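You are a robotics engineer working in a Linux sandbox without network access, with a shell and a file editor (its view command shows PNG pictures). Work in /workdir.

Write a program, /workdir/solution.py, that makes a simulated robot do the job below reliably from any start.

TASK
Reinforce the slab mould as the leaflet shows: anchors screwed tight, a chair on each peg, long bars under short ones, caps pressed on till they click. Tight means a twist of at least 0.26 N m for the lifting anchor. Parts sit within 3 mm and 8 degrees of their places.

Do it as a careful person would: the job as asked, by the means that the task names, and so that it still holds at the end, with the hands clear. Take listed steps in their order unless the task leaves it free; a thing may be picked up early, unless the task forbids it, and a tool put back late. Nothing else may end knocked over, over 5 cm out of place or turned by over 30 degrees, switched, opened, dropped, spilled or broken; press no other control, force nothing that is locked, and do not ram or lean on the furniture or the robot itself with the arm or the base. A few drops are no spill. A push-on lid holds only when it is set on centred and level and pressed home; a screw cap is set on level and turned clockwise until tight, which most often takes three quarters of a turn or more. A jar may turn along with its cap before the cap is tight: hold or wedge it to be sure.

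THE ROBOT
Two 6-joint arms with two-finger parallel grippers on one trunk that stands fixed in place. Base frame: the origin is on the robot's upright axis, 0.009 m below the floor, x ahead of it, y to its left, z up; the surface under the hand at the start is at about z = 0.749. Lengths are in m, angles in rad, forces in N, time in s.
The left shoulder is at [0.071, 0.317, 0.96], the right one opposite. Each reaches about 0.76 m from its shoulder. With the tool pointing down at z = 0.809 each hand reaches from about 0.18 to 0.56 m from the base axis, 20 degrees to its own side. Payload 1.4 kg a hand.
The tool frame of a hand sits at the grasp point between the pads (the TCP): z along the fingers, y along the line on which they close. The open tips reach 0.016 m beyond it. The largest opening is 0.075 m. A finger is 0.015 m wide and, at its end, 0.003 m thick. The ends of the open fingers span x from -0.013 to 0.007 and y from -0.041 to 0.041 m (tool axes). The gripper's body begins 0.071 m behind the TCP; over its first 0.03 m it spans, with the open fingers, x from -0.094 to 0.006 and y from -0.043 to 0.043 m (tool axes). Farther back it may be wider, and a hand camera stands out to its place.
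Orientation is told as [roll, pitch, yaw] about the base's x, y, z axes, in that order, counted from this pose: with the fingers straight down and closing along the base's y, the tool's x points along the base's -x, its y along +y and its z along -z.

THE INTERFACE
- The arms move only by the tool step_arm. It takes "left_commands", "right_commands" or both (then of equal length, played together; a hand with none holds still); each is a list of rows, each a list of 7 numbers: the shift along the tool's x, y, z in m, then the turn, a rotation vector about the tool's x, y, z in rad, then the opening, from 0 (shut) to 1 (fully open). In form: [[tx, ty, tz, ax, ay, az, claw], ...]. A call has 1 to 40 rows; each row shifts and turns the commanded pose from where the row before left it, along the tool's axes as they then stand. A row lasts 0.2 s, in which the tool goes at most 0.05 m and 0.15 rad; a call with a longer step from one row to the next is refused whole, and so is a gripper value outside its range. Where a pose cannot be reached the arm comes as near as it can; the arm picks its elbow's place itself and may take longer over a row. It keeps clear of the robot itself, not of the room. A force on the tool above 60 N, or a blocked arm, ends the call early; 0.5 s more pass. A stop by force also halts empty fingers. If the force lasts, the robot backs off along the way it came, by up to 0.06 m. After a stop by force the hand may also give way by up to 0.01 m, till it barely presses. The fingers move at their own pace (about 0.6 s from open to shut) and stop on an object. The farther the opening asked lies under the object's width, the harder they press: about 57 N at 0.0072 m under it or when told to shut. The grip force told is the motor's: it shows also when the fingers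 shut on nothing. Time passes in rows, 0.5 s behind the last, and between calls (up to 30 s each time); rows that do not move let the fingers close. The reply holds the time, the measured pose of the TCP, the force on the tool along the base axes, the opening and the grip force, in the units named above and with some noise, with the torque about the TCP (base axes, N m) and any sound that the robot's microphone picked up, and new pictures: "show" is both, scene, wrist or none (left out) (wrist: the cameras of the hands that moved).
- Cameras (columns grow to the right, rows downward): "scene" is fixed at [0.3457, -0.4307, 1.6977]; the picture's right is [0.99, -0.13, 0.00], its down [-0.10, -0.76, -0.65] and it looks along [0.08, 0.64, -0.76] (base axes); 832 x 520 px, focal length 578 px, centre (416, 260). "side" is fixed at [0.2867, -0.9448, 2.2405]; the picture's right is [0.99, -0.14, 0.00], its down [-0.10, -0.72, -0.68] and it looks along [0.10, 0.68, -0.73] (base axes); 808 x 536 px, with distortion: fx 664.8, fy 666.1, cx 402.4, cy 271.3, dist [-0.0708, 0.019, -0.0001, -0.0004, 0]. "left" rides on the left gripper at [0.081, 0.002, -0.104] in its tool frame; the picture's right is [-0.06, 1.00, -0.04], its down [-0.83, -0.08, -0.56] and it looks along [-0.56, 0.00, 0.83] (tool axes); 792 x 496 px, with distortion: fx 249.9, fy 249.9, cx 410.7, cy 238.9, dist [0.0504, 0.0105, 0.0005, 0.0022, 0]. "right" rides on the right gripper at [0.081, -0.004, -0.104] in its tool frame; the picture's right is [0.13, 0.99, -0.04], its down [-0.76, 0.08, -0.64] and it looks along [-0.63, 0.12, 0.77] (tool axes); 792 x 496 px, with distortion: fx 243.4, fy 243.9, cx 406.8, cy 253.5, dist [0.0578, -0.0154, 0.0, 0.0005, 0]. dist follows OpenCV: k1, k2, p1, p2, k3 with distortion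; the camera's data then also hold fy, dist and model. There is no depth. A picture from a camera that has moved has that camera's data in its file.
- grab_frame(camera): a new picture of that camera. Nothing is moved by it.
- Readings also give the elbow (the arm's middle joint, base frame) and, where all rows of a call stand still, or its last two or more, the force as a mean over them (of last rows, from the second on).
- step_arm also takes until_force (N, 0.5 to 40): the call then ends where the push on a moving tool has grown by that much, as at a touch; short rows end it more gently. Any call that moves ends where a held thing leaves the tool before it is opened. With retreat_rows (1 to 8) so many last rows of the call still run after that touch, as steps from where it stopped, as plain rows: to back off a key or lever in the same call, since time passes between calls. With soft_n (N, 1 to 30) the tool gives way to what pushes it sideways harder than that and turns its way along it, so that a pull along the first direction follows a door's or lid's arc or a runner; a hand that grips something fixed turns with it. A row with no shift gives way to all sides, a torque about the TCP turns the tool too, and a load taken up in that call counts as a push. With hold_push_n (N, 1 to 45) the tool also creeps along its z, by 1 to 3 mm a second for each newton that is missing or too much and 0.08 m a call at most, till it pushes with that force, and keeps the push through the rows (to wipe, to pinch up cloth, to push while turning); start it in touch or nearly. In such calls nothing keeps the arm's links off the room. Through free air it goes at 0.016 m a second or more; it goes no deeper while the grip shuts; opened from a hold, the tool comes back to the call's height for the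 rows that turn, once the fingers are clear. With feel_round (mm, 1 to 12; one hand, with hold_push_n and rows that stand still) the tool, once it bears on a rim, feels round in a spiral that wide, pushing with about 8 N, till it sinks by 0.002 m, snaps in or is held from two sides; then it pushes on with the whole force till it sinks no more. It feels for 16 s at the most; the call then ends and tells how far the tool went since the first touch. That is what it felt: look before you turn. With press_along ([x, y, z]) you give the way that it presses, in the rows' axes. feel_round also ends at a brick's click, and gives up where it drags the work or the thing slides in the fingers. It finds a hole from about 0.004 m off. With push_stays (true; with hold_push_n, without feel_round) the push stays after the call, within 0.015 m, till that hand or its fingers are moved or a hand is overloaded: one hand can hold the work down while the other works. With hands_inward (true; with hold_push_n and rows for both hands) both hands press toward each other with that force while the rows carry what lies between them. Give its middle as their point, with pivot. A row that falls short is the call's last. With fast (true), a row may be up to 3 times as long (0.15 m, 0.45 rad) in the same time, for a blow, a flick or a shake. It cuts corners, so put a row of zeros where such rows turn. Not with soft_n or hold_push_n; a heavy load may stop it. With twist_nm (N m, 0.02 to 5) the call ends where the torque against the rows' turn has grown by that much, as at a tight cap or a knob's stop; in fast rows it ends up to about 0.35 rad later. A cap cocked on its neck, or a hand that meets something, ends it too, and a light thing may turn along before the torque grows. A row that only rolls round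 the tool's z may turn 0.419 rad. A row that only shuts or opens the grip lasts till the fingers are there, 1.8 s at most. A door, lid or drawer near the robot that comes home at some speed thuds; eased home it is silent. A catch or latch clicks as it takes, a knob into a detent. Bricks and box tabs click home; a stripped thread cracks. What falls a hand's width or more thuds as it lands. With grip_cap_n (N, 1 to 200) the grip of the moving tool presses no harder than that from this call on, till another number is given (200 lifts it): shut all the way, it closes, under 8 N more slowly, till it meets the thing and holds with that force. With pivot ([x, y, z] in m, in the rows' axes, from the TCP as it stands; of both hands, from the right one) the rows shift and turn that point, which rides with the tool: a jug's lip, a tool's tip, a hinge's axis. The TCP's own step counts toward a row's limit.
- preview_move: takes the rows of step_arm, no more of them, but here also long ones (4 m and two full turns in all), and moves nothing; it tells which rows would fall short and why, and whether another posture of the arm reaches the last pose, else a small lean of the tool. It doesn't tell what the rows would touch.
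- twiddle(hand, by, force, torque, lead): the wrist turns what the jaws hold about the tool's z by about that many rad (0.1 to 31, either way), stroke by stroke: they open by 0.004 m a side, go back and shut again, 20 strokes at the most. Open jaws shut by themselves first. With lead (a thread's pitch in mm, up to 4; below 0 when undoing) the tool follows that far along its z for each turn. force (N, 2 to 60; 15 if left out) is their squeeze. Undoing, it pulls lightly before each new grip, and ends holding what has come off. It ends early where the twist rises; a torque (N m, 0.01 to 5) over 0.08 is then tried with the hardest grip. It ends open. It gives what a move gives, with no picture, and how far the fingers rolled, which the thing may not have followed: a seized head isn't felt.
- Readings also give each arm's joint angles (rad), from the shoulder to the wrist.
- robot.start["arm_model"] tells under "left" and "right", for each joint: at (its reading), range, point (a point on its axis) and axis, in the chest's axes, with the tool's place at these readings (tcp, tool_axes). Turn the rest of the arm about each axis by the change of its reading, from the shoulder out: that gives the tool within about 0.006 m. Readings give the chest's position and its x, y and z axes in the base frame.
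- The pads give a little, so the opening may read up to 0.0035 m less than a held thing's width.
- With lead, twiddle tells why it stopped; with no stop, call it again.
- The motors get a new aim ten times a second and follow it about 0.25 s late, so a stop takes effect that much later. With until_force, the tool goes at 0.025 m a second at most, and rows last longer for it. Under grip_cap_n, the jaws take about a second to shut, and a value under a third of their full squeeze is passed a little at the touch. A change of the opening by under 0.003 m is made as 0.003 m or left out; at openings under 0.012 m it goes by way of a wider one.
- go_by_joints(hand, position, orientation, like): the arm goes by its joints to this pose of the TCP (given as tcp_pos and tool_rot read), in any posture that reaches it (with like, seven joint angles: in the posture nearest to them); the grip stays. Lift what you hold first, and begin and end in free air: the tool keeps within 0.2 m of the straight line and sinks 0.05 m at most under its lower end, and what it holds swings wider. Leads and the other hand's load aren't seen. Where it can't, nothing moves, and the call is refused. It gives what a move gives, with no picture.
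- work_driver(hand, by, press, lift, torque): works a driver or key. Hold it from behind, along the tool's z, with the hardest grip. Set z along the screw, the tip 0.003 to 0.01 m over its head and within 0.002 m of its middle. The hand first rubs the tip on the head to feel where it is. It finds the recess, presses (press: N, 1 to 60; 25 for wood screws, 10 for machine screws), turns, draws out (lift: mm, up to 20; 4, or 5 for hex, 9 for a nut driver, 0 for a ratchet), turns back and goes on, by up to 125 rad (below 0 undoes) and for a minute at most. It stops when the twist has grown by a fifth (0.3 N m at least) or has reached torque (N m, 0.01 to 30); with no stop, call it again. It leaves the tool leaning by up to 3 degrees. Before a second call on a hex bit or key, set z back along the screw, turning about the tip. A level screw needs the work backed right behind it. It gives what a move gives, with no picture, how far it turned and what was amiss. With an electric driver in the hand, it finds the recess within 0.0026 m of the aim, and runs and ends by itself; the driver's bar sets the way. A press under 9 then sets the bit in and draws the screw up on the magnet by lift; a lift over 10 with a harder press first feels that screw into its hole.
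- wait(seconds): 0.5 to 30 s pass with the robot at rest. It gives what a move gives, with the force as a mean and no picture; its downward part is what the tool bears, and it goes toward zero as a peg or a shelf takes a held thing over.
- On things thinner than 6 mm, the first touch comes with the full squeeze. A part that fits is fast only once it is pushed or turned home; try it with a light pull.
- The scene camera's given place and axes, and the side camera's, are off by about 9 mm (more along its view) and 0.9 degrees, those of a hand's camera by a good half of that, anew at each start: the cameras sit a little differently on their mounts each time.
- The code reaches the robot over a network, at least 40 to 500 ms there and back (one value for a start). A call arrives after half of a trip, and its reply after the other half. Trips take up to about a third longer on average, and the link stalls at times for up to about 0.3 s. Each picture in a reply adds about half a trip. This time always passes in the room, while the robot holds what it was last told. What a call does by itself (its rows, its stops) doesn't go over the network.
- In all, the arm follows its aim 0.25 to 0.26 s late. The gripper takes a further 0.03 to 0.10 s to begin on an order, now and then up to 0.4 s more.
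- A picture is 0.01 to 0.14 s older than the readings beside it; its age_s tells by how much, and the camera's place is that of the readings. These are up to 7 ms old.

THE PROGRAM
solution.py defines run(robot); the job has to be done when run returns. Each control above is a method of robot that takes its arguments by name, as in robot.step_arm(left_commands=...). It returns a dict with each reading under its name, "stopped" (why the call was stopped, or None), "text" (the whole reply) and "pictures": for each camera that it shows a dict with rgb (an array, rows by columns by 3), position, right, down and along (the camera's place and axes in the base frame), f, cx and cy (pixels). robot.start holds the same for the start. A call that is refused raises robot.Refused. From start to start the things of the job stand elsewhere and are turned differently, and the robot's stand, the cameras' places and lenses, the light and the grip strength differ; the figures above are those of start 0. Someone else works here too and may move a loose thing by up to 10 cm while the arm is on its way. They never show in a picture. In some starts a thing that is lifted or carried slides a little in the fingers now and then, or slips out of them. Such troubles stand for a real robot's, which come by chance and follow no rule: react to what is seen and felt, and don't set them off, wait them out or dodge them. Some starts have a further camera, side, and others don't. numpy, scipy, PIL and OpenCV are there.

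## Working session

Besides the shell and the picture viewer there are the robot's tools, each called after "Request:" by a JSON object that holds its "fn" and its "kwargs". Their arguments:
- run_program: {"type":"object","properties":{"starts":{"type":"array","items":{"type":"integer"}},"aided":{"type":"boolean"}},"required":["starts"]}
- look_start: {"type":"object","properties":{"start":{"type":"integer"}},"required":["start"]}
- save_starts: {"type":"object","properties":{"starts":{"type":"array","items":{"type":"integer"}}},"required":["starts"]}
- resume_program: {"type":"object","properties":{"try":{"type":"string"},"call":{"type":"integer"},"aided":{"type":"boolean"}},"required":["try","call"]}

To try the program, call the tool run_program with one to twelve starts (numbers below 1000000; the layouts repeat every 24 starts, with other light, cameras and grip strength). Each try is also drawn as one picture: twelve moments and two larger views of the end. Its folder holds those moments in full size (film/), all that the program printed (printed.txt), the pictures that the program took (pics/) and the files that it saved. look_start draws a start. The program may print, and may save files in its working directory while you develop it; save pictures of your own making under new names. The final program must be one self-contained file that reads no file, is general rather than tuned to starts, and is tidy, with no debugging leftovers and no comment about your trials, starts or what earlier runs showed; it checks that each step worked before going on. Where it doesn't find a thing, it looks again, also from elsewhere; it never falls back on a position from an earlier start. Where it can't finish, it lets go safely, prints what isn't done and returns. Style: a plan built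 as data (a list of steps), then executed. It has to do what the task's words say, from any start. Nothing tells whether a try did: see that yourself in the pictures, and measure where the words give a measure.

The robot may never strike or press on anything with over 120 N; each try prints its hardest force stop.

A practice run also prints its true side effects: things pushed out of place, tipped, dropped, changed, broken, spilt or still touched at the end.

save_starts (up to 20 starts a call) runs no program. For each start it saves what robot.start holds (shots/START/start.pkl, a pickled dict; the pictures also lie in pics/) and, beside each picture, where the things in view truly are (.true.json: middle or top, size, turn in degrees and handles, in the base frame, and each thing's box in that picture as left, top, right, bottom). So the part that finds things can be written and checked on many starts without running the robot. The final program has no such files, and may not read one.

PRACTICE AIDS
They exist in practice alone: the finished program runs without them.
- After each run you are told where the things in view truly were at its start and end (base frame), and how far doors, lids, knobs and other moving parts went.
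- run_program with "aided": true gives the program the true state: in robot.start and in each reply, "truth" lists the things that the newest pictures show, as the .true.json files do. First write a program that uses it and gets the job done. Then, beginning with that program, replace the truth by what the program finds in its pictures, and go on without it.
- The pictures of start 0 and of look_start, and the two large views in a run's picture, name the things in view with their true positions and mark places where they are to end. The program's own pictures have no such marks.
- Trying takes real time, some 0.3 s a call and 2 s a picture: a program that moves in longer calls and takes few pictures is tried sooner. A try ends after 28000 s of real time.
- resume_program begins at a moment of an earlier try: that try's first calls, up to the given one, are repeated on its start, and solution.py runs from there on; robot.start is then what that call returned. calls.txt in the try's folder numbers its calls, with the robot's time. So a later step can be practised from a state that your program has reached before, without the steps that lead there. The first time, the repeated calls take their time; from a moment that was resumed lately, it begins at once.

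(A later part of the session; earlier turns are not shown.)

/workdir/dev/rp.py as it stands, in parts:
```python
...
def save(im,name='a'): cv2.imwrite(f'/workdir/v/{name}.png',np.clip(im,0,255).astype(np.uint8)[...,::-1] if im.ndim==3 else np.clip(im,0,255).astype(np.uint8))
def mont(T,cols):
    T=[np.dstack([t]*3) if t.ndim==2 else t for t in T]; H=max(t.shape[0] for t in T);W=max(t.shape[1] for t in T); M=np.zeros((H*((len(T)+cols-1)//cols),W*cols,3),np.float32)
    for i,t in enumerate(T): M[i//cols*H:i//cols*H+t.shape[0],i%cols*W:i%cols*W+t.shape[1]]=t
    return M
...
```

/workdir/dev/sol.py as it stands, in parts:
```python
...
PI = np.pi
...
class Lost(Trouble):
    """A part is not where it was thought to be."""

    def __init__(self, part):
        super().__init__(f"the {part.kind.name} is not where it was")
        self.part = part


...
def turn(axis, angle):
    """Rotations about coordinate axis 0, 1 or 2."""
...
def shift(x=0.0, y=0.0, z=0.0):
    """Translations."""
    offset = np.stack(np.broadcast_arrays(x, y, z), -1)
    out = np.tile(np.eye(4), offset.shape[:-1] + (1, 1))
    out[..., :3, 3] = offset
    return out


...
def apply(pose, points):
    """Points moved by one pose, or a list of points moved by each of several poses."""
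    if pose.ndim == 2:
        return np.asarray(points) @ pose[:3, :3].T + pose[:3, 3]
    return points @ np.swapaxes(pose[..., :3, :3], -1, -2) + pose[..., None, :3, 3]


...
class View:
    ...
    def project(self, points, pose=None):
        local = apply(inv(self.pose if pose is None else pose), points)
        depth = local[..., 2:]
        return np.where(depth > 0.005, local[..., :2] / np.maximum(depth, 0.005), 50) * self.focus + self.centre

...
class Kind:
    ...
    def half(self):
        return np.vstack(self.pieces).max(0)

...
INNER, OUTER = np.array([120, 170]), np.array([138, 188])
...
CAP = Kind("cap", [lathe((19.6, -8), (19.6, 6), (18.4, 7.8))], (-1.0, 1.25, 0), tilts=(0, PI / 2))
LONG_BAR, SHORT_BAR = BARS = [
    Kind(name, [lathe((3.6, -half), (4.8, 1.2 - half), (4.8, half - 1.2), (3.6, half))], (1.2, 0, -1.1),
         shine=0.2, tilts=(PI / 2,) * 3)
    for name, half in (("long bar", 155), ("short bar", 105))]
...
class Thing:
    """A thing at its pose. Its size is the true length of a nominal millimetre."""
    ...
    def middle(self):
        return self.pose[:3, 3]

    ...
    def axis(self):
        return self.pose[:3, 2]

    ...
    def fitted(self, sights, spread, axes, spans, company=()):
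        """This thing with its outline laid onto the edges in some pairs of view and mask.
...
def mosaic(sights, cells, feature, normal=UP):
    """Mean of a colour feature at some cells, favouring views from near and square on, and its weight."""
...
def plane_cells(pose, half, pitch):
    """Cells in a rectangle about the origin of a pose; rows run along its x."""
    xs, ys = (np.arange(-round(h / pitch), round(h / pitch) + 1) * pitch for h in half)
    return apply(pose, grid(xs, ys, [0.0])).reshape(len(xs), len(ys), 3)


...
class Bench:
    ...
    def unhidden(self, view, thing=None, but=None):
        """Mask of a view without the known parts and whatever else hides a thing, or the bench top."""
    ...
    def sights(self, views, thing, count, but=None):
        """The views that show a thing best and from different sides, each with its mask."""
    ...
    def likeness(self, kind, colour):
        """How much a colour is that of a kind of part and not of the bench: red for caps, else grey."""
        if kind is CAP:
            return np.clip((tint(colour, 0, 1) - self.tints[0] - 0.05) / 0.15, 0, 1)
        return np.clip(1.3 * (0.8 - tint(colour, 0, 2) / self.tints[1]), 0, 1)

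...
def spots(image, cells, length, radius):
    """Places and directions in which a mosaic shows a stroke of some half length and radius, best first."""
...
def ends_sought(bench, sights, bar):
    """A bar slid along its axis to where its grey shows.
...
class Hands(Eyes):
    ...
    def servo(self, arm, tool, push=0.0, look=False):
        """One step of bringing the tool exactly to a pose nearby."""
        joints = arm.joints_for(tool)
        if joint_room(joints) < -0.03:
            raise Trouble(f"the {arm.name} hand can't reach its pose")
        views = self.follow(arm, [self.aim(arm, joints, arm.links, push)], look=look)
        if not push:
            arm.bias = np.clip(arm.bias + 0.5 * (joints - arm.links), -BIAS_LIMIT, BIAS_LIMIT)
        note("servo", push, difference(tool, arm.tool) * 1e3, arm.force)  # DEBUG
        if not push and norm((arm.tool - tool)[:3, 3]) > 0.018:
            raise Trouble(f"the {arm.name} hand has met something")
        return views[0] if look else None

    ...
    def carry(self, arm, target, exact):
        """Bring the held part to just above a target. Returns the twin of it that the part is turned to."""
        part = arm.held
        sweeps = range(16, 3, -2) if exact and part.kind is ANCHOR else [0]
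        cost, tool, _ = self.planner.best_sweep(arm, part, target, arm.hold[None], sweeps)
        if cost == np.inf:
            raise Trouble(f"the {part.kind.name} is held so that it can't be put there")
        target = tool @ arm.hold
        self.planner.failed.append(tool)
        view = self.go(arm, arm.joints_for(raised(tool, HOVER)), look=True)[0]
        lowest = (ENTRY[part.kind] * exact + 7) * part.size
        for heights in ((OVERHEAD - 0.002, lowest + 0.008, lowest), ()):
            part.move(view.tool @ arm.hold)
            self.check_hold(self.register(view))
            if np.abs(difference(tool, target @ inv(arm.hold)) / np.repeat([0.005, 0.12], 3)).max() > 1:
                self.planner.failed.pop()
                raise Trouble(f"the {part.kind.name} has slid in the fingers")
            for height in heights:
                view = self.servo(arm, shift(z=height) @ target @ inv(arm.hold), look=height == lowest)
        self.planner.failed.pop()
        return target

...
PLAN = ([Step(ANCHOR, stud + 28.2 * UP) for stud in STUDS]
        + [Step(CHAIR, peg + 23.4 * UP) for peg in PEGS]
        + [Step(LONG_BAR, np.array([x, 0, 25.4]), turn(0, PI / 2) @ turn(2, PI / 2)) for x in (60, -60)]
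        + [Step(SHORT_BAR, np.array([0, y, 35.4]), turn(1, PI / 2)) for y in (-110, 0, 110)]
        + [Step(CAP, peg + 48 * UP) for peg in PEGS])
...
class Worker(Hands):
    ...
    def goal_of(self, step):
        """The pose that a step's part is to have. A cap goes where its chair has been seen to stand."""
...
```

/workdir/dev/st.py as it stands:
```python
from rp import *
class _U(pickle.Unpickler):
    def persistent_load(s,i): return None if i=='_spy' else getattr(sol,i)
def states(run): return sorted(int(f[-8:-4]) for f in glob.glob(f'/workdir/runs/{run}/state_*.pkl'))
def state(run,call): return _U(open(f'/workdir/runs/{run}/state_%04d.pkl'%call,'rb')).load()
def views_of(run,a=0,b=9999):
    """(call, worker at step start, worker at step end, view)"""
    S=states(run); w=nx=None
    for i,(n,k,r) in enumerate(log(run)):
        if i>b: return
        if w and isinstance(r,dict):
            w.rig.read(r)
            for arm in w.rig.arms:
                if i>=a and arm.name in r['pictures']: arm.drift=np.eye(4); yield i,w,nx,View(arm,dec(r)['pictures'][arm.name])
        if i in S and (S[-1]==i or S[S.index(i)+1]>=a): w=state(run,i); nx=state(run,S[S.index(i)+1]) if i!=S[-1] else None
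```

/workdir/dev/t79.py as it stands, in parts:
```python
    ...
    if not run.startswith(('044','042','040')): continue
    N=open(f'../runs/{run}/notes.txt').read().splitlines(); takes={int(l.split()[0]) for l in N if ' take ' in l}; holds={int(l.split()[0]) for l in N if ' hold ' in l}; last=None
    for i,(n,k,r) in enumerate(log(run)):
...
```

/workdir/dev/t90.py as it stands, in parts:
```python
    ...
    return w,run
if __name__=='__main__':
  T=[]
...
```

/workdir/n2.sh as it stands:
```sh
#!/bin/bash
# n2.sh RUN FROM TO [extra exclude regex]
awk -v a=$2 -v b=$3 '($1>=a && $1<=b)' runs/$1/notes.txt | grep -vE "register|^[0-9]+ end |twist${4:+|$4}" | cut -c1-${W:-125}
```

Request:
{"fn": "run_program", "kwargs": {"starts": [405,406,407,408,409,412,414]}}

```text
start 405: the program ran to its end; ended at 2904 s after 1069 calls; force stops 0; side effects: none; picture: runs/052_start405/film.png
truly, at the start (base frame, m): bar chair middle [0.415, -0.365, 0.766], turned -160.0 degrees; bar chair middle [0.356, -0.245, 0.766], turned -93.0 degrees; bar chair middle [0.565, -0.261, 0.766], turned -31.0 degrees; bar chair middle [0.508, -0.348, 0.766], turned -56.0 degrees; bar chair middle [0.331, -0.134, 0.766], turned -55.0 degrees; bar chair middle [0.495, -0.465, 0.766], turned 61.0 degrees; short ribbed bar middle [0.59, 0.491, 0.748], turned -112.0 degrees; short ribbed bar middle [0.564, 0.413, 0.763], turned -101.0 degrees; short ribbed bar middle [0.54, 0.369, 0.763], turned -94.0 degrees; long ribbed bar middle [0.531, 0.268, 0.748], turned -100.0 degrees; long ribbed bar middle [0.543, 0.302, 0.763], turned -101.0 degrees; chair cap middle [0.479, -0.209, 0.751], turned -171.0 degrees; chair cap middle [0.433, -0.302, 0.751], turned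 2.0 degrees; chair cap middle [0.678, -0.337, 0.751], turned -77.0 degrees; chair cap middle [0.322, 0.022, 0.751], turned 53.0 degrees; chair cap middle [0.263, -0.29, 0.751], turned 8.0 degrees
truly, at the end (base frame, m): bar chair middle [0.422, -0.041, 0.785], turned -100.0 degrees; bar chair middle [0.552, 0.041, 0.785], turned -10.0 degrees; bar chair middle [0.532, -0.061, 0.785], turned -100.0 degrees; bar chair middle [0.441, 0.061, 0.785], turned 79.0 degrees; bar chair middle [0.57, 0.142, 0.785], turned 81.0 degrees; bar chair middle [0.46, 0.163, 0.785], turned 79.0 degrees; short ribbed bar middle [0.515, 0.153, 0.796], turned -101.0 degrees; short ribbed bar middle [0.496, 0.051, 0.796], turned -101.0 degrees; short ribbed bar middle [0.478, -0.051, 0.796], turned 80.0 degrees; long ribbed bar middle [0.442, 0.062, 0.787], turned 169.0 degrees; long ribbed bar middle [0.551, 0.04, 0.787], turned -11.0 degrees; chair cap middle [0.455, 0.378, 0.751], turned 51.0 degrees; chair cap middle [0.551, -0.098, 0.771], turned 9.0 degrees; chair cap middle [0.678, -0.337, 0.751], turned -77.0 degrees; chair cap middle [0.552, 0.041, 0.809], turned 76.0 degrees; chair cap middle [0.252, -0.344, 0.751], turned 10.0 degrees
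budget

start 406: the program ran to its end; ended at 2035 s after 955 calls; force stops 0; side effects: none; picture: runs/052_start406/film.png
truly, at the start (base frame, m): bar chair middle [0.639, 0.213, 0.76], turned -109.0 degrees; bar chair middle [0.707, 0.104, 0.76], turned 52.0 degrees; bar chair middle [0.381, -0.096, 0.76], turned 9.0 degrees; bar chair middle [0.359, -0.004, 0.76], turned 84.0 degrees; bar chair middle [0.325, -0.116, 0.76], turned -149.0 degrees; bar chair middle [0.558, 0.171, 0.76], turned -65.0 degrees; short ribbed bar middle [0.329, 0.765, 0.757], turned -81.0 degrees; short ribbed bar middle [0.335, 0.726, 0.757], turned -81.0 degrees; short ribbed bar middle [0.342, 0.686, 0.757], turned -81.0 degrees; long ribbed bar middle [0.348, 0.645, 0.757], turned -81.0 degrees; long ribbed bar middle [0.354, 0.607, 0.757], turned -81.0 degrees; chair cap middle [0.653, -0.082, 0.744], turned -102.0 degrees; chair cap middle [0.458, 0.093, 0.744], turned -118.0 degrees; chair cap middle [0.321, 0.078, 0.744], turned -44.0 degrees; chair cap middle [0.3, -0.024, 0.744], turned 2.0 degrees; chair cap middle [0.709, 0.01, 0.744], turned -35.0 degrees
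truly, at the end (base frame, m): bar chair middle [0.351, 0.24, 0.781], turned -171.0 degrees; bar chair middle [0.317, 0.459, 0.781], turned 8.0 degrees; bar chair middle [0.471, 0.26, 0.781], turned 99.0 degrees; bar chair middle [0.453, 0.369, 0.781], turned 8.0 degrees; bar chair middle [0.436, 0.477, 0.781], turned 99.0 degrees; bar chair middle [0.334, 0.35, 0.781], turned -80.0 degrees; short ribbed bar middle [0.394, 0.359, 0.792], turned -81.0 degrees; short ribbed bar middle [0.412, 0.25, 0.792], turned -81.0 degrees; short ribbed bar middle [0.378, 0.469, 0.792], turned -81.0 degrees; long ribbed bar middle [0.334, 0.351, 0.782], turned -171.0 degrees; long ribbed bar middle [0.453, 0.368, 0.782], turned -171.0 degrees; chair cap middle [0.351, 0.24, 0.806], turned -101.0 degrees; chair cap middle [0.453, 0.369, 0.806], turned -115.0 degrees; chair cap middle [0.334, 0.35, 0.806], turned 113.0 degrees; chair cap middle [0.436, 0.477, 0.806], turned -32.0 degrees; chair cap middle [0.317, 0.459, 0.806], turned -11.0 degrees

start 407: the program ran to its end; ended at 1116 s after 388 calls; force stops 0; side effects: slab anchor1 is still touched; picture: runs/052_start407/film.png
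truly, at the start (base frame, m): bar chair middle [0.555, -0.155, 0.766], turned -135.0 degrees; bar chair middle [0.427, -0.37, 0.766], turned -31.0 degrees; bar chair middle [0.553, -0.249, 0.766], turned 49.0 degrees; bar chair middle [0.42, -0.235, 0.766], turned 101.0 degrees; bar chair middle [0.28, -0.436, 0.766], turned -177.0 degrees; bar chair middle [0.38, -0.323, 0.766], turned 36.0 degrees; short ribbed bar middle [0.448, 0.438, 0.763], turned -97.0 degrees; short ribbed bar middle [0.442, 0.394, 0.763], turned -97.0 degrees; short ribbed bar middle [0.437, 0.353, 0.763], turned -97.0 degrees; long ribbed bar middle [0.432, 0.308, 0.763], turned -97.0 degrees; long ribbed bar middle [0.426, 0.265, 0.763], turned -97.0 degrees; chair cap middle [0.34, -0.41, 0.749], turned -104.0 degrees; chair cap middle [0.625, -0.374, 0.749], turned 74.0 degrees; chair cap middle [0.402, -0.509, 0.749], turned 174.0 degrees; chair cap middle [0.182, -0.254, 0.749], turned -4.0 degrees; chair cap middle [0.276, -0.305, 0.749], turned 149.0 degrees
truly, at the end (base frame, m): bar chair middle [0.555, -0.155, 0.766], turned -135.0 degrees; bar chair middle [0.427, -0.37, 0.766], turned -31.0 degrees; bar chair middle [0.553, -0.249, 0.766], turned 49.0 degrees; bar chair middle [0.42, -0.235, 0.766], turned 101.0 degrees; bar chair middle [0.28, -0.436, 0.766], turned -177.0 degrees; bar chair middle [0.38, -0.323, 0.766], turned 36.0 degrees; short ribbed bar middle [0.448, 0.438, 0.763], turned -97.0 degrees; short ribbed bar middle [0.442, 0.394, 0.763], turned -97.0 degrees; short ribbed bar middle [0.437, 0.353, 0.763], turned -97.0 degrees; long ribbed bar middle [0.431, 0.308, 0.763], turned -97.0 degrees; long ribbed bar middle [0.426, 0.265, 0.763], turned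 -97.0 degrees; chair cap middle [0.34, -0.41, 0.749], turned -104.0 degrees; chair cap middle [0.625, -0.374, 0.749], turned 74.0 degrees; chair cap middle [0.402, -0.509, 0.749], turned 174.0 degrees; chair cap middle [0.182, -0.254, 0.749], turned -4.0 degrees; chair cap middle [0.276, -0.305, 0.749], turned 149.0 degrees
budget

start 408: the program ran to its end; ended at 2502 s after 1178 calls; force stops 0; side effects: slab cap5 is still touched; picture: runs/052_start408/film.png
truly, at the start (base frame, m): bar chair middle [0.649, 0.188, 0.774], turned -175.0 degrees; bar chair middle [0.657, 0.005, 0.774], turned -113.0 degrees; bar chair middle [0.48, -0.017, 0.774], turned 43.0 degrees; bar chair middle [0.766, 0.164, 0.774], turned -152.0 degrees; bar chair middle [0.386, 0.129, 0.774], turned 141.0 degrees; bar chair middle [0.361, 0.053, 0.774], turned -99.0 degrees; short ribbed bar middle [0.307, 0.817, 0.771], turned -76.0 degrees; short ribbed bar middle [0.319, 0.773, 0.771], turned -76.0 degrees; short ribbed bar middle [0.33, 0.716, 0.771], turned -76.0 degrees; long ribbed bar middle [0.339, 0.692, 0.771], turned -76.0 degrees; long ribbed bar middle [0.35, 0.648, 0.771], turned -76.0 degrees; chair cap middle [0.382, -0.013, 0.757], turned 131.0 degrees; chair cap middle [0.583, -0.024, 0.757], turned 158.0 degrees; chair cap middle [0.627, 0.293, 0.757], turned 77.0 degrees; chair cap middle [0.532, 0.212, 0.757], turned -65.0 degrees; chair cap middle [0.278, 0.187, 0.757], turned -119.0 degrees
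truly, at the end (base frame, m): bar chair middle [0.347, 0.396, 0.796], turned -166.0 degrees; bar chair middle [0.377, 0.282, 0.796], turned 14.0 degrees; bar chair middle [0.502, 0.315, 0.796], turned 16.0 degrees; bar chair middle [0.319, 0.511, 0.796], turned 105.0 degrees; bar chair middle [0.444, 0.544, 0.796], turned 106.0 degrees; bar chair middle [0.474, 0.428, 0.796], turned -165.0 degrees; short ribbed bar middle [0.411, 0.413, 0.808], turned -76.0 degrees; short ribbed bar middle [0.441, 0.298, 0.808], turned -75.0 degrees; short ribbed bar middle [0.381, 0.528, 0.808], turned -75.0 degrees; long ribbed bar middle [0.348, 0.395, 0.798], turned -166.0 degrees; long ribbed bar middle [0.474, 0.428, 0.798], turned -166.0 degrees; chair cap middle [0.474, 0.428, 0.823], turned -117.0 degrees; chair cap middle [0.583, -0.024, 0.757], turned 158.0 degrees; chair cap middle [0.627, 0.293, 0.757], turned 77.0 degrees; chair cap middle [0.532, 0.213, 0.757], turned -65.0 degrees; chair cap middle [0.502, 0.315, 0.823], turned 120.0 degrees
budget

start 409: the program ran to its end; ended at 2982 s after 1159 calls; force stops 0; side effects: slab cap3 is still touched; picture: runs/052_start409/film.png
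truly, at the start (base frame, m): bar chair middle [0.542, 0.02, 0.768], turned -26.0 degrees; bar chair middle [0.469, -0.065, 0.768], turned 179.0 degrees; bar chair middle [0.359, -0.091, 0.768], turned 178.0 degrees; bar chair middle [0.298, -0.002, 0.768], turned -59.0 degrees; bar chair middle [0.311, -0.154, 0.768], turned -140.0 degrees; bar chair middle [0.405, -0.136, 0.768], turned 137.0 degrees; short ribbed bar middle [0.438, 0.663, 0.765], turned -96.0 degrees; short ribbed bar middle [0.433, 0.622, 0.765], turned -96.0 degrees; short ribbed bar middle [0.428, 0.579, 0.765], turned -96.0 degrees; long ribbed bar middle [0.424, 0.54, 0.765], turned -96.0 degrees; long ribbed bar middle [0.419, 0.499, 0.765], turned -96.0 degrees; chair cap middle [0.424, 0.031, 0.752], turned -174.0 degrees; chair cap middle [0.64, -0.018, 0.752], turned 58.0 degrees; chair cap middle [0.409, -0.249, 0.752], turned 166.0 degrees; chair cap middle [0.185, 0.175, 0.752], turned 12.0 degrees; chair cap middle [0.206, -0.081, 0.752], turned 152.0 degrees
truly, at the end (base frame, m): bar chair middle [0.317, 0.145, 0.789], turned -98.0 degrees; bar chair middle [0.465, 0.358, 0.789], turned -96.0 degrees; bar chair middle [0.44, 0.132, 0.789], turned 173.0 degrees; bar chair middle [0.342, 0.373, 0.789], turned 84.0 degrees; bar chair middle [0.454, 0.245, 0.789], turned -5.0 degrees; bar chair middle [0.329, 0.258, 0.789], turned 85.0 degrees; short ribbed bar middle [0.392, 0.252, 0.801], turned -96.0 degrees; short ribbed bar middle [0.378, 0.138, 0.801], turned -96.0 degrees; short ribbed bar middle [0.404, 0.366, 0.801], turned -96.0 degrees; long ribbed bar middle [0.329, 0.26, 0.791], turned 174.0 degrees; long ribbed bar middle [0.453, 0.245, 0.791], turned -6.0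 degrees; chair cap middle [0.454, 0.245, 0.815], turned -49.0 degrees; chair cap middle [0.329, 0.258, 0.815], turned 147.0 degrees; chair cap middle [0.44, 0.132, 0.815], turned -127.0 degrees; chair cap middle [0.315, 0.142, 0.832], turned -39.0 degrees; chair cap middle [0.33, 0.143, 0.815], turned 111.0 degrees
budget

start 412: the program ran to its end; ended at 3574 s after 1169 calls; force stops 0; side effects: none; picture: runs/052_start412/film.png
truly, at the start (base frame, m): bar chair middle [0.492, -0.497, 0.774], turned 143.0 degrees; bar chair middle [0.272, -0.548, 0.774], turned 67.0 degrees; bar chair middle [0.594, -0.643, 0.774], turned -136.0 degrees; bar chair middle [0.256, -0.297, 0.774], turned -152.0 degrees; bar chair middle [0.317, -0.36, 0.774], turned 107.0 degrees; bar chair middle [0.3, -0.422, 0.774], turned 55.0 degrees; short ribbed bar middle [0.756, 0.19, 0.771], turned -123.0 degrees; short ribbed bar middle [0.733, 0.155, 0.771], turned -123.0 degrees; short ribbed bar middle [0.71, 0.119, 0.771], turned -123.0 degrees; long ribbed bar middle [0.687, 0.083, 0.771], turned -123.0 degrees; long ribbed bar middle [0.664, 0.047, 0.771], turned -123.0 degrees; chair cap middle [0.426, -0.391, 0.757], turned 3.0 degrees; chair cap middle [0.451, -0.576, 0.757], turned -74.0 degrees; chair cap middle [0.608, -0.504, 0.757], turned -14.0 degrees; chair cap middle [0.352, -0.532, 0.757], turned 108.0 degrees; chair cap middle [0.525, -0.443, 0.757], turned 148.0 degrees
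truly, at the end (base frame, m): bar chair middle [0.415, -0.224, 0.796], turned 147.0 degrees; bar chair middle [0.649, -0.095, 0.796], turned 151.0 degrees; bar chair middle [0.541, -0.027, 0.796], turned -123.0 degrees; bar chair middle [0.478, -0.126, 0.796], turned -123.0 degrees; bar chair middle [0.522, -0.294, 0.796], turned -123.0 degrees; bar chair middle [0.585, -0.195, 0.796], turned 147.0 degrees; short ribbed bar middle [0.533, -0.16, 0.808], turned -123.0 degrees; short ribbed bar middle [0.468, -0.259, 0.808], turned -123.0 degrees; short ribbed bar middle [0.582, -0.064, 0.819], turned -115.0 degrees; long ribbed bar middle [0.585, -0.195, 0.797], turned 148.0 degrees; long ribbed bar middle [0.478, -0.125, 0.797], turned 147.0 degrees; chair cap middle [0.426, -0.391, 0.757], turned 3.0 degrees; chair cap middle [0.451, -0.576, 0.757], turned -74.0 degrees; chair cap middle [0.608, -0.504, 0.757], turned -14.0 degrees; chair cap middle [0.352, -0.532, 0.757], turned 108.0 degrees; chair cap middle [0.525, -0.443, 0.757], turned 148.0 degrees
budget

start 414: the program ran to its end; ended at 3353 s after 1282 calls; force stops 0; side effects: slab cap3 is still touched; picture: runs/052_start414/film.png
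truly, at the start (base frame, m): bar chair middle [0.359, -0.312, 0.757], turned 60.0 degrees; bar chair middle [0.615, -0.14, 0.757], turned 66.0 degrees; bar chair middle [0.425, -0.363, 0.757], turned 71.0 degrees; bar chair middle [0.692, -0.142, 0.757], turned -22.0 degrees; bar chair middle [0.38, -0.205, 0.757], turned 130.0 degrees; bar chair middle [0.542, -0.258, 0.757], turned 10.0 degrees; short ribbed bar middle [0.484, 0.566, 0.754], turned -95.0 degrees; short ribbed bar middle [0.481, 0.528, 0.754], turned -95.0 degrees; short ribbed bar middle [0.478, 0.489, 0.754], turned -95.0 degrees; long ribbed bar middle [0.474, 0.45, 0.754], turned -95.0 degrees; long ribbed bar middle [0.471, 0.41, 0.754], turned -95.0 degrees; chair cap middle [0.495, -0.09, 0.742], turned 93.0 degrees; chair cap middle [0.311, -0.034, 0.742], turned 176.0 degrees; chair cap middle [0.434, -0.115, 0.742], turned 11.0 degrees; chair cap middle [0.364, -0.077, 0.742], turned -125.0 degrees; chair cap middle [0.272, 0.272, 0.742], turned 133.0 degrees
truly, at the end (base frame, m): bar chair middle [0.392, 0.165, 0.777], turned 85.0 degrees; bar chair middle [0.382, 0.057, 0.777], turned 175.0 degrees; bar chair middle [0.517, 0.261, 0.777], turned 84.0 degrees; bar chair middle [0.401, 0.271, 0.777], turned 85.0 degrees; bar chair middle [0.507, 0.155, 0.777], turned -93.0 degrees; bar chair middle [0.498, 0.048, 0.777], turned -5.0 degrees; short ribbed bar middle [0.442, 0.052, 0.788], turned -95.0 degrees; short ribbed bar middle [0.451, 0.16, 0.788], turned -95.0 degrees; short ribbed bar middle [0.462, 0.266, 0.788], turned -95.0 degrees; long ribbed bar middle [0.508, 0.154, 0.778], turned -5.0 degrees; long ribbed bar middle [0.393, 0.166, 0.778], turned -5.0 degrees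; chair cap middle [0.392, 0.165, 0.801], turned 48.0 degrees; chair cap middle [0.507, 0.155, 0.801], turned 21.0 degrees; chair cap middle [0.517, 0.261, 0.801], turned 23.0 degrees; chair cap middle [0.4, 0.269, 0.814], turned -144.0 degrees; chair cap middle [0.498, 0.048, 0.801], turned -125.0 degrees
budget
```

```bash
cd /workdir; for s in 405 406 407 408 409 412 414; do echo "== $s"; grep -E "DROP|TROUBLE|ODD|PUSH|ASIDE|CRASH|SHOVE|AWAY| STEP |held thing" runs/052_start$s/notes.txt | sed -E 's/ at .*cpu.*//; s/TROUBLE (the )?//; s/is not where it was/LOST/; s/TEXT.*held thing.*/SLIP/; s/(ODD|PUSH|ASIDE|SHOVE|AWAY) ([0-9.inf]+).*/\1 \2/; s/STEP ([0-9]+).*/S\1/; s/has slid in the fingers/slid/; s/hand has met something/met/' | tr '\n' ';' | cut -c1-1500; echo; done
```

```text
== 405
0 DROPS [np.int64(13), np.int64(14), np.int64(15)];51 S0;176 S1;176 ODD 2.70;308 S2;330 S3;353 S4;374 S5;399 S6;420 S7;441 S8;475 S9;527 S10;536 short bar is held so that it can't be put there ;560 SLIP;562 short bar LOST ;689 S11;718 S12;718 ODD 2.34;753 S13;766 DROP cap [1.5 -5.5 63.8];768 cap LOST ;838 S14;851 DROP cap [0.1 -65.5 59.4];853 cap LOST ;887 cap LOST ;922 ASIDE 1.52;947 AWAY 4.43;957 PUSH 9.72;1011 ODD inf;1019 no way was found to get at the cap ;1019 PUSH 9.86;

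== 406
0 DROPS [np.int64(9), np.int64(12), np.int64(10)];57 S0;87 anchor LOST ;190 S1;262 anchor's thread has not caught ;334 S2;354 S3;375 S4;395 S5;415 S6;435 S7;478 S8;503 S9;517 DROP long bar [1.5 -6.8 68.7];519 long bar LOST ;575 S10;586 DROP short bar [-0.3 -3.2 79.8];588 short bar LOST ;667 S11;693 S12;704 DROP short bar [1.5 3.0 68.0];706 short bar LOST ;756 S13;778 S14;802 S15;826 S16;857 S17;886 S18;886 PUSH 2.79;922 cap is held so that it can't be put there ;922 AWAY 0.82;

== 407
0 DROPS [np.int64(1), np.int64(7), np.int64(11), np.int64(18)];52 S0;157 S1;157 SHOVE 3.23;193 ODD 1.19;215 anchor has moved ;228 SLIP;230 anchor LOST ;271 SLIP;273 anchor LOST ;318 DROP anchor [4.2 -0.1 94.5];320 anchor LOST ;334 ODD 0.47;

== 408
0 DROPS [np.int64(1), np.int64(6), np.int64(12), np.int64(14)];50 S0;159 S1;159 ODD 2.61;193 anchor LOST ;228 anchor has moved ;260 DROP anchor [1.4 -0.4 85.9];262 anchor LOST ;380 S2;389 chair LOST ;421 S3;445 S4;465 S5;487 S6;498 DROP chair [-0.9 -6.9 64.4];500 chair LOST ;544 S7;544 ODD 2.00;593 S8;675 S9;727 S10;756 S11;782 S12;793 DROP short bar [1.9 -2.6 70.6];795 short bar LOST ;848 S13;884 S14;895 DROP cap [16.3 -135.2 53.8];897 cap LOST ;947 S15;1005 cap does not go into its seat ;1061 cap does not go into its seat ;1119 cap does not go into its seat ;1174 cap does not go into its seat ;

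== 409
0 DROPS [np.int64(1), np.int64(4), np.int64(10), np.int64(16)];55 S0;156 S1;188 anchor has moved ;240 DROP anchor [1.3 -0.5 108.2];242 anchor LOST ;282 SLIP;284 anchor LOST ;382 S2;402 S3;423 S4;434 DROP chair [-0.1 3.8 78.4];436 chair LOST ;473 S5;496 S6;530 S7;555 S8;582 S9;609 S10;620 DROP short bar [0.3 -1.0 73.8];622 short bar LOST ;674 S11;706 S12;731 S13;769 S14;800 S15;838 S16;849 DROP cap [-0.1 -115.3 71.8];851 cap LOST ;928 S17;928 PUSH 6.50;953 PUSH 5.08;975 PUSH 1.87;993 PUSH 0.89;1080 cap does not go into its seat ;1142 cap does not go into its seat ;

== 412
0 DROPS [np.int64(9), np.int64(11), np.int64(12)];53 S0;63 SLIP;65 anchor LOST ;172 S1;176 right hand was stopped: it fell short ;311 S2;336 S3;359 S4;383 S5;404 S6;428 S7;456 S8;550 S9;590 DROP long bar [9.5 -8.9 71.5];592 long bar LOST ;622 chair LOST ;636 S8;671 S9;759 S10;845 S11;883 DROP short bar [2.1 -7.3 65.5];885 short bar LOST ;938 S12;981 DROP short bar [-17.1 0.4 71.4];983 short bar LOST ;

== 414
0 DROPS [np.int64(1), np.int64(4), np.int64(12), np.int64(13)];52 S0;148 S1;206 DROP anchor [1.9 1.8 71.5];208 anchor LOST ;326 S2;348 S3;370 S4;402 DROP chair [-0.2 2.8 76.2];404 chair LOST ;427 ODD 1.04;439 AWAY 2.88;516 S5;538 S6;562 S7;602 S8;664 S9;692 S10;725 S11;753 S12;766 DROP short bar [-1.0 -1.2 72.5];768 short bar LOST ;846 S13;857 DROP cap [-5.9 -19.0 62.5];859 cap LOST ;937 S14;969 S15;996 S16;1030 S17;1051 S18;1051 ODD 1.84;1065 cap slid ;1126 cap does not go into its seat ;1129 cap slid ;1172 cap does not go into its seat ;1218 cap does not go into its seat ;1258 cap does not go into its seat ;
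```

```bash
cd /workdir/dev && cat > t94.py <<'E'
from st import *
CASES={408:(897,940,CAP),409:(851,895,CAP),414:(859,905,CAP),412:(983,1030,SHORT_BAR),405:(853,886,CAP),4050:(768,800,CAP),4120:(592,615,LONG_BAR),4051:(562,620,SHORT_BAR)}
def case(k):
    f=f'/tmp/case{k}.pkl'; a,z,kind=CASES[k]; run=f'052_start{str(k)[:3]}'
    R=[(i,w,v) for i,w,_,v in views_of(run,a,z)]; w=R[0][1]; V=[v for i,ww,v in R if ww is w and v.gap>0.07]; b=w.bench
    L=[l for l in open(f'../runs/{run}/notes.txt') if ' LEG ' in l and max(s for s in states(run) if s<a)<=int(l.split()[0])<a][0]
    p=np.array(L.split('[')[1].split(']')[0].split(),float); b.parts.remove(min([q for q in b.loose if q.kind is kind],key=lambda q:norm(q.middle-p)))
    return w,V,kind,w.goal_of(PLAN[len(b.fixed)])
if __name__=='__main__':
  T=[]
  for k in CASES:
    w,V,kind,goal=case(k); b=w.bench; t=Thing(kind,goal,b.size); print(k,len(V))
    for v,m in b.sights(V,t,2):
        c=v.project(t.middle[None])[0]; s=340/(v.focus*.3/norm(v.eye-t.middle)); im=cv2.warpAffine(v.rgb,np.array([[s,0,170-s*c[0]],[0,s,170-s*c[1]]]),(340,340),flags=cv2.INTER_CUBIC); im=(255*(im/255.)**.7).astype(np.uint8); cv2.putText(im,str(k),(2,14),0,.5,(255,0,0)); T.append(im)
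  save(mont(T,4))
E
python3 t94.py
```

```text
408 7
409 14
414 17
412 18
405 10
4050 12
4120 9
4051 13
```

View /workdir/v/a.png

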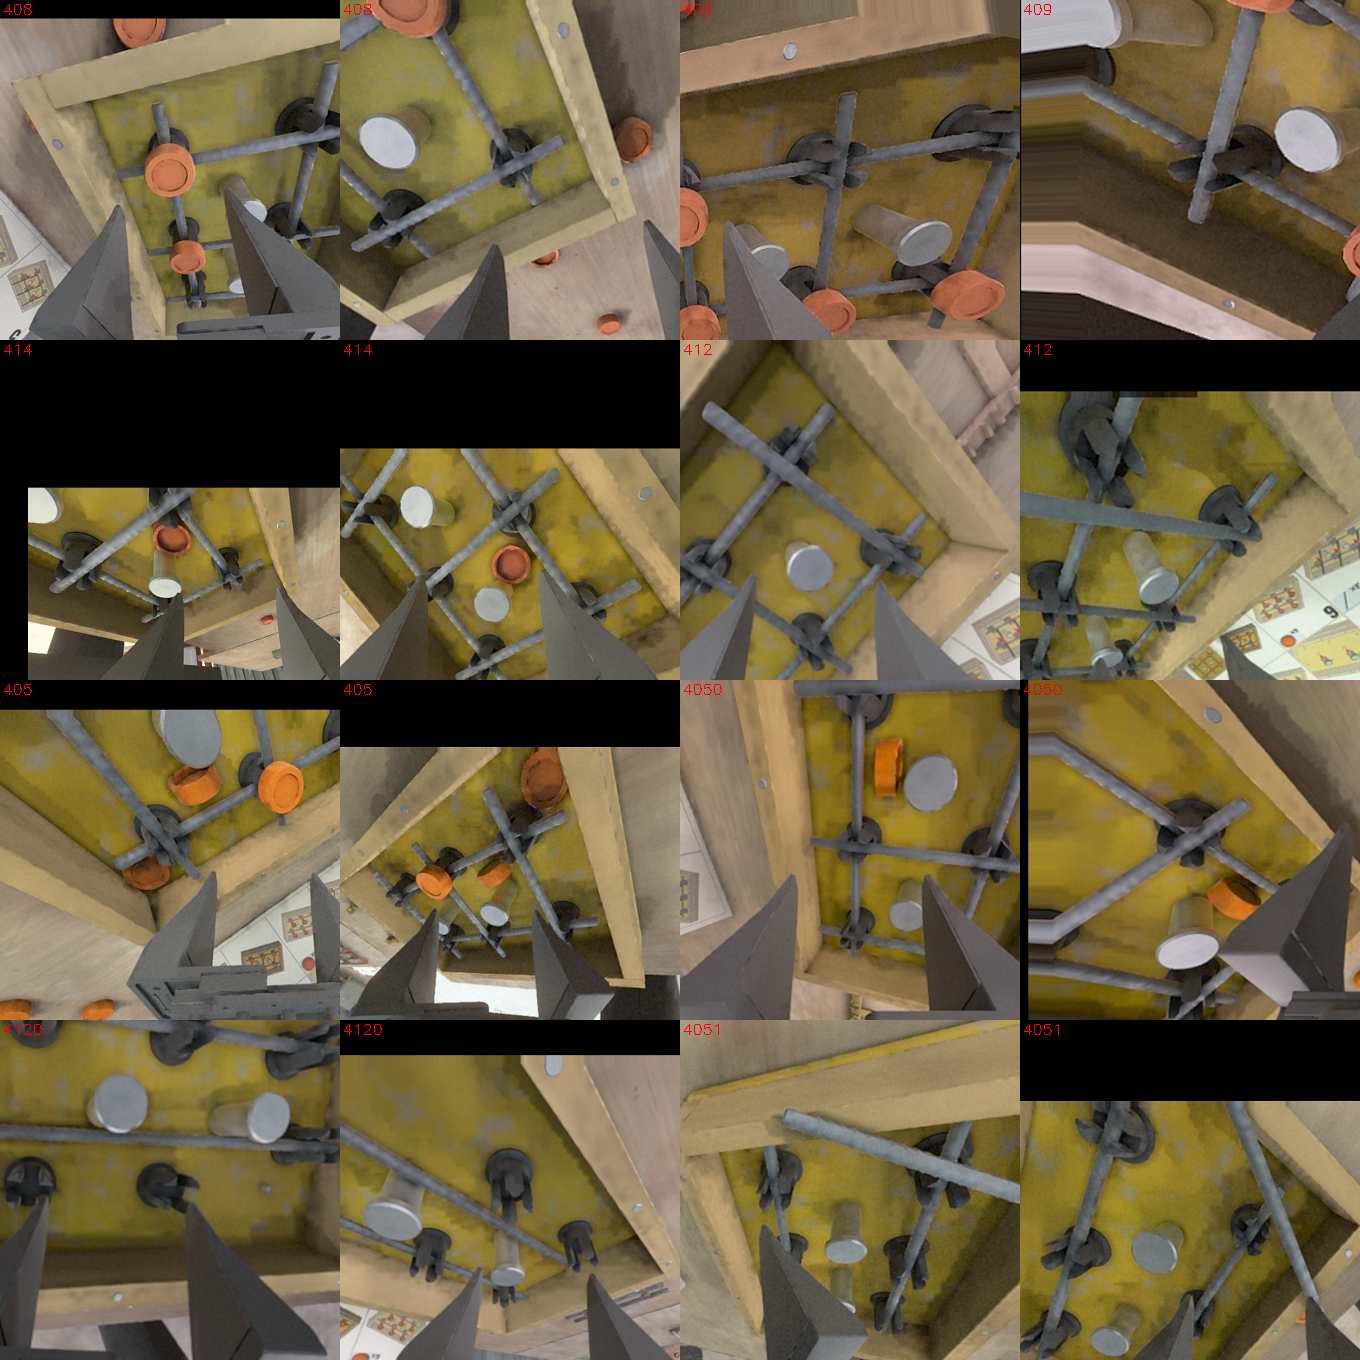

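```bash
cd /workdir/dev && ../n2.sh 2>/dev/null; cd ..; ./n2.sh 052_start405 527 689 "servo|hold|sight" | cut -c1-110; cd dev; cat > t95.py <<'E'
from t94 import *
for k in (412,4051,4120):
    w,V,kind,goal=case(k); b=w.bench
    for n in (3,6):
        views=V[:n]; t=time.time()
        for h in (14,34,54,70):
            pose=b.mould.pose@shift(z=h*b.size); cells=plane_cells(pose,(OUTER+40)*b.size,.003)
            image,weight=mosaic([(v,b.unhidden(v,Thing(CAP,pose,b.size))) for v in views],cells,lambda c:b.likeness(kind,c))
            S=list(itertools.islice(spots(np.float32(image*np.minimum(weight/.1,1)),cells,(kind.half[2]-6)*b.size,6*b.size),1))
            for s,p,y in S:
                G=[Thing(kind,shift(*p)@turn(2,y)@turn(1,PI/2+sl),b.size) for sl in (-.3,-.15,0,.15,.3)]; sights=b.sights(views,G[2],6)
                F=[g.fitted(sights[:3],[.01]*3+[.2,.2,0,0],g.pose[:3,:3],np.geomspace(14,3,6)) for g in G]; f=max(F,key=lambda f:f.match)
                f=ends_sought(b,sights,f.fitted(sights,[.005]*3+[.1,.1,0,0],f.pose[:3,:3],(5,3,2,2)))
                print(k,n,h,'%.2f'%s,np.round([x.match for x in F],2),'%.2f'%f.match,f.seen,np.round(apply(inv(b.mould.pose),f.middle)/b.size),np.round(f.axis@b.mould.pose[:3,:3],2))
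        print('%.1fs'%(time.time()-t))
E
python3 t95.py
```

```text
527 inspect long bar 0.80 267 [0.8 0.4 -2.1 8.6 -1.6 3.1]
527 SITS long bar [0.7 0.6 -2.1 8.8 0.0 3.1]
527 STEP 10 short bar at 0, -110 mm cpu 132.50
527 LEG left 2.08 True [0.54 0.369 0.762] [0.477 -0.051 0.795]
535 take 8.85
536 TROUBLE the short bar is held so that it can't be put there 
536 LEG left 2.71 False None [0.419 -0.071 0.825]
551 inspect short bar 0.84 820 [-0.4 1.5 0.2 -0.8 -0.9 1.0]
551 LEG right 1.34 True [0.418 -0.069 0.825] [0.477 -0.051 0.795]
559 take 8.85
560 TEXT step_arm stopped in row 7 (right hand): the held thing left the tool; the commanded pose is now the m
562 TROUBLE the short bar is not where it was 
570 search ['short bar'] [('short bar', 0.66), ('short bar', 0.45), ('short bar', 0.29)]
573 search [] [('short bar', 0.33), ('short bar', 0.28), ('short bar', 0.27)]
582 inspect short bar 0.82 746 [-0.1 0.9 0.5 3.6 4.6 4.3]
591 inspect long bar 0.74 383 [-0.1 0.3 1.7 -3.5 0.7 -2.0]
591 SITS long bar [0.5 0.8 -0.4 5.2 0.0 1.0]
598 inspect long bar 0.88 401 [0.5 -0.0 -1.5 3.6 -0.6 -0.9]
598 SITS long bar [0.7 -0.6 -1.1 8.7 0.0 9.2]
598 LEG right 1.35 True [0.421 -0.07 0.825] [0.477 -0.051 0.795]
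607 take 8.85
619 seat [0.2 0.2 -4.2]
628 inspect short bar 0.85 539 [2.1 -0.4 -0.4 0.6 3.3 2.0]
628 LEG right 1.33 True [0.479 -0.051 0.795] [0.477 -0.051 0.795]
636 take 8.85
652 seat [-0.1 0.3 -5.7]
659 inspect short bar 0.86 526 [1.9 -0.3 -1.1 0.3 1.7 4.1]
659 LEG right 1.34 True [0.479 -0.051 0.794] [0.477 -0.051 0.795]
667 take 8.85
680 seat [0.6 0.2 -2.2]
689 inspect short bar 0.85 276 [0.8 -0.3 -0.7 0.3 1.8 1.5]
689 SITS short bar [0.8 -0.1 -0.7 0.0 1.8 1.5]
689 STEP 11 short bar at 0, 0 mm cpu 156.73
689 LEG left 1.96 True [0.564 0.413 0.762] [0.496 0.051 0.795]
412 3 14 0.35 [0.23 0.23 0.14 0.14 0.12] 0.00 599 [-41.  96.  26.] [0.94 0.15 0.31]
412 3 34 0.50 [0.09 0.4  0.41 0.08 0.05] 0.00 218 [-173. -200.   34.] [-0.04  1.   -0.05]
412 3 54 0.56 [0.25 0.29 0.47 0.63 0.44] 0.65 851 [ -8. 102.  45.] [ 0.98  0.13 -0.15]
412 3 70 0.46 [0.24 0.29 0.22 0.2  0.16] 0.30 841 [-16.  98.  64.] [0.99 0.09 0.09]
1.1s
412 6 14 0.33 [0.19 0.19 0.19 0.22 0.24] 0.27 618 [-15. 104.  24.] [ 0.93  0.15 -0.32]
412 6 34 0.41 [0.24 0.35 0.76 0.76 0.75] 0.79 708 [ -8. 102.  44.] [ 0.98  0.13 -0.15]
412 6 54 0.53 [0.44 0.51 0.58 0.57 0.46] 0.50 976 [  -3. -112.   45.] [-1.    0.    0.03]
412 6 70 0.45 [0.45 0.38 0.33 0.43 0.43] 0.00 961 [  -3. -113.   67.] [-0.95 -0.01  0.3 ]
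1.1s
4051 3 14 0.62 [0.52 0.52 0.53 0.53 0.55] 0.45 148 [ -57. -145.   15.] [-0.86  0.42 -0.3 ]
4051 3 34 0.63 [0.44 0.32 0.32 0.34 0.35] 0.48 191 [ -60. -141.   41.] [-0.85  0.45  0.27]
4051 3 54 0.64 [0.56 0.7  0.77 0.55 0.56] 0.81 253 [ -54. -143.   67.] [-0.89  0.46 -0.  ]
4051 3 70 0.72 [0.62 0.7  0.82 0.82 0.5 ] 0.82 316 [ -54. -143.   67.] [-0.89  0.46 -0.  ]
0.7s
4051 6 14 0.36 [0.27 0.26 0.26 0.21 0.25] 0.26 380 [ -64. -143.   18.] [-0.87  0.41  0.29]
4051 6 34 0.44 [0.35 0.31 0.29 0.3  0.35] 0.35 508 [ -61. -144.   36.] [-0.84  0.47  0.26]
4051 6 54 0.58 [0.46 0.78 0.78 0.78 0.22] 0.80 531 [ -54. -143.   67.] [-0.89  0.46 -0.  ]
4051 6 70 0.72 [0.84 0.84 0.84 0.83 0.83] 0.85 868 [ -54. -142.   67.] [-0.89  0.46  0.  ]
1.0s
4120 3 14 0.59 [0.35 0.76 0.78 0.77 0.34] 0.78 927 [-20.  -1.  17.] [-0.02  1.   -0.07]
4120 3 34 0.43 [0.35 0.33 0.79 0.44 0.3 ] 0.79 1002 [-20.  -1.  17.] [-0.02  1.   -0.07]
4120 3 54 0.42 [0.15 0.13 0.21 0.25 0.14] 0.00 1011 [50. -2. 49.] [ 0.04  0.99 -0.15]
4120 3 70 0.41 [0.11 0.14 0.15 0.2  0.15] 0.00 1062 [45. -1. 62.] [ 0.08  0.98 -0.2 ]
1.7s
4120 6 14 0.60 [0.29 0.73 0.78 0.78 0.32] 0.80 1340 [-20.  -1.  17.] [-0.02  1.   -0.07]
4120 6 34 0.39 [0.29 0.31 0.78 0.48 0.23] 0.78 1544 [-20.  -1.  17.] [-0.02  1.   -0.08]
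4120 6 54 0.28 [0.15 0.15 0.61 0.19 0.14] 0.68 1495 [60. -0. 25.] [ 0.    1.   -0.01]
4120 6 70 0.30 [0.26 0.28 0.28 0.28 0.28] 0.00 378 [-185. -186.   58.] [-0.12  0.94 -0.31]
1.7s
```

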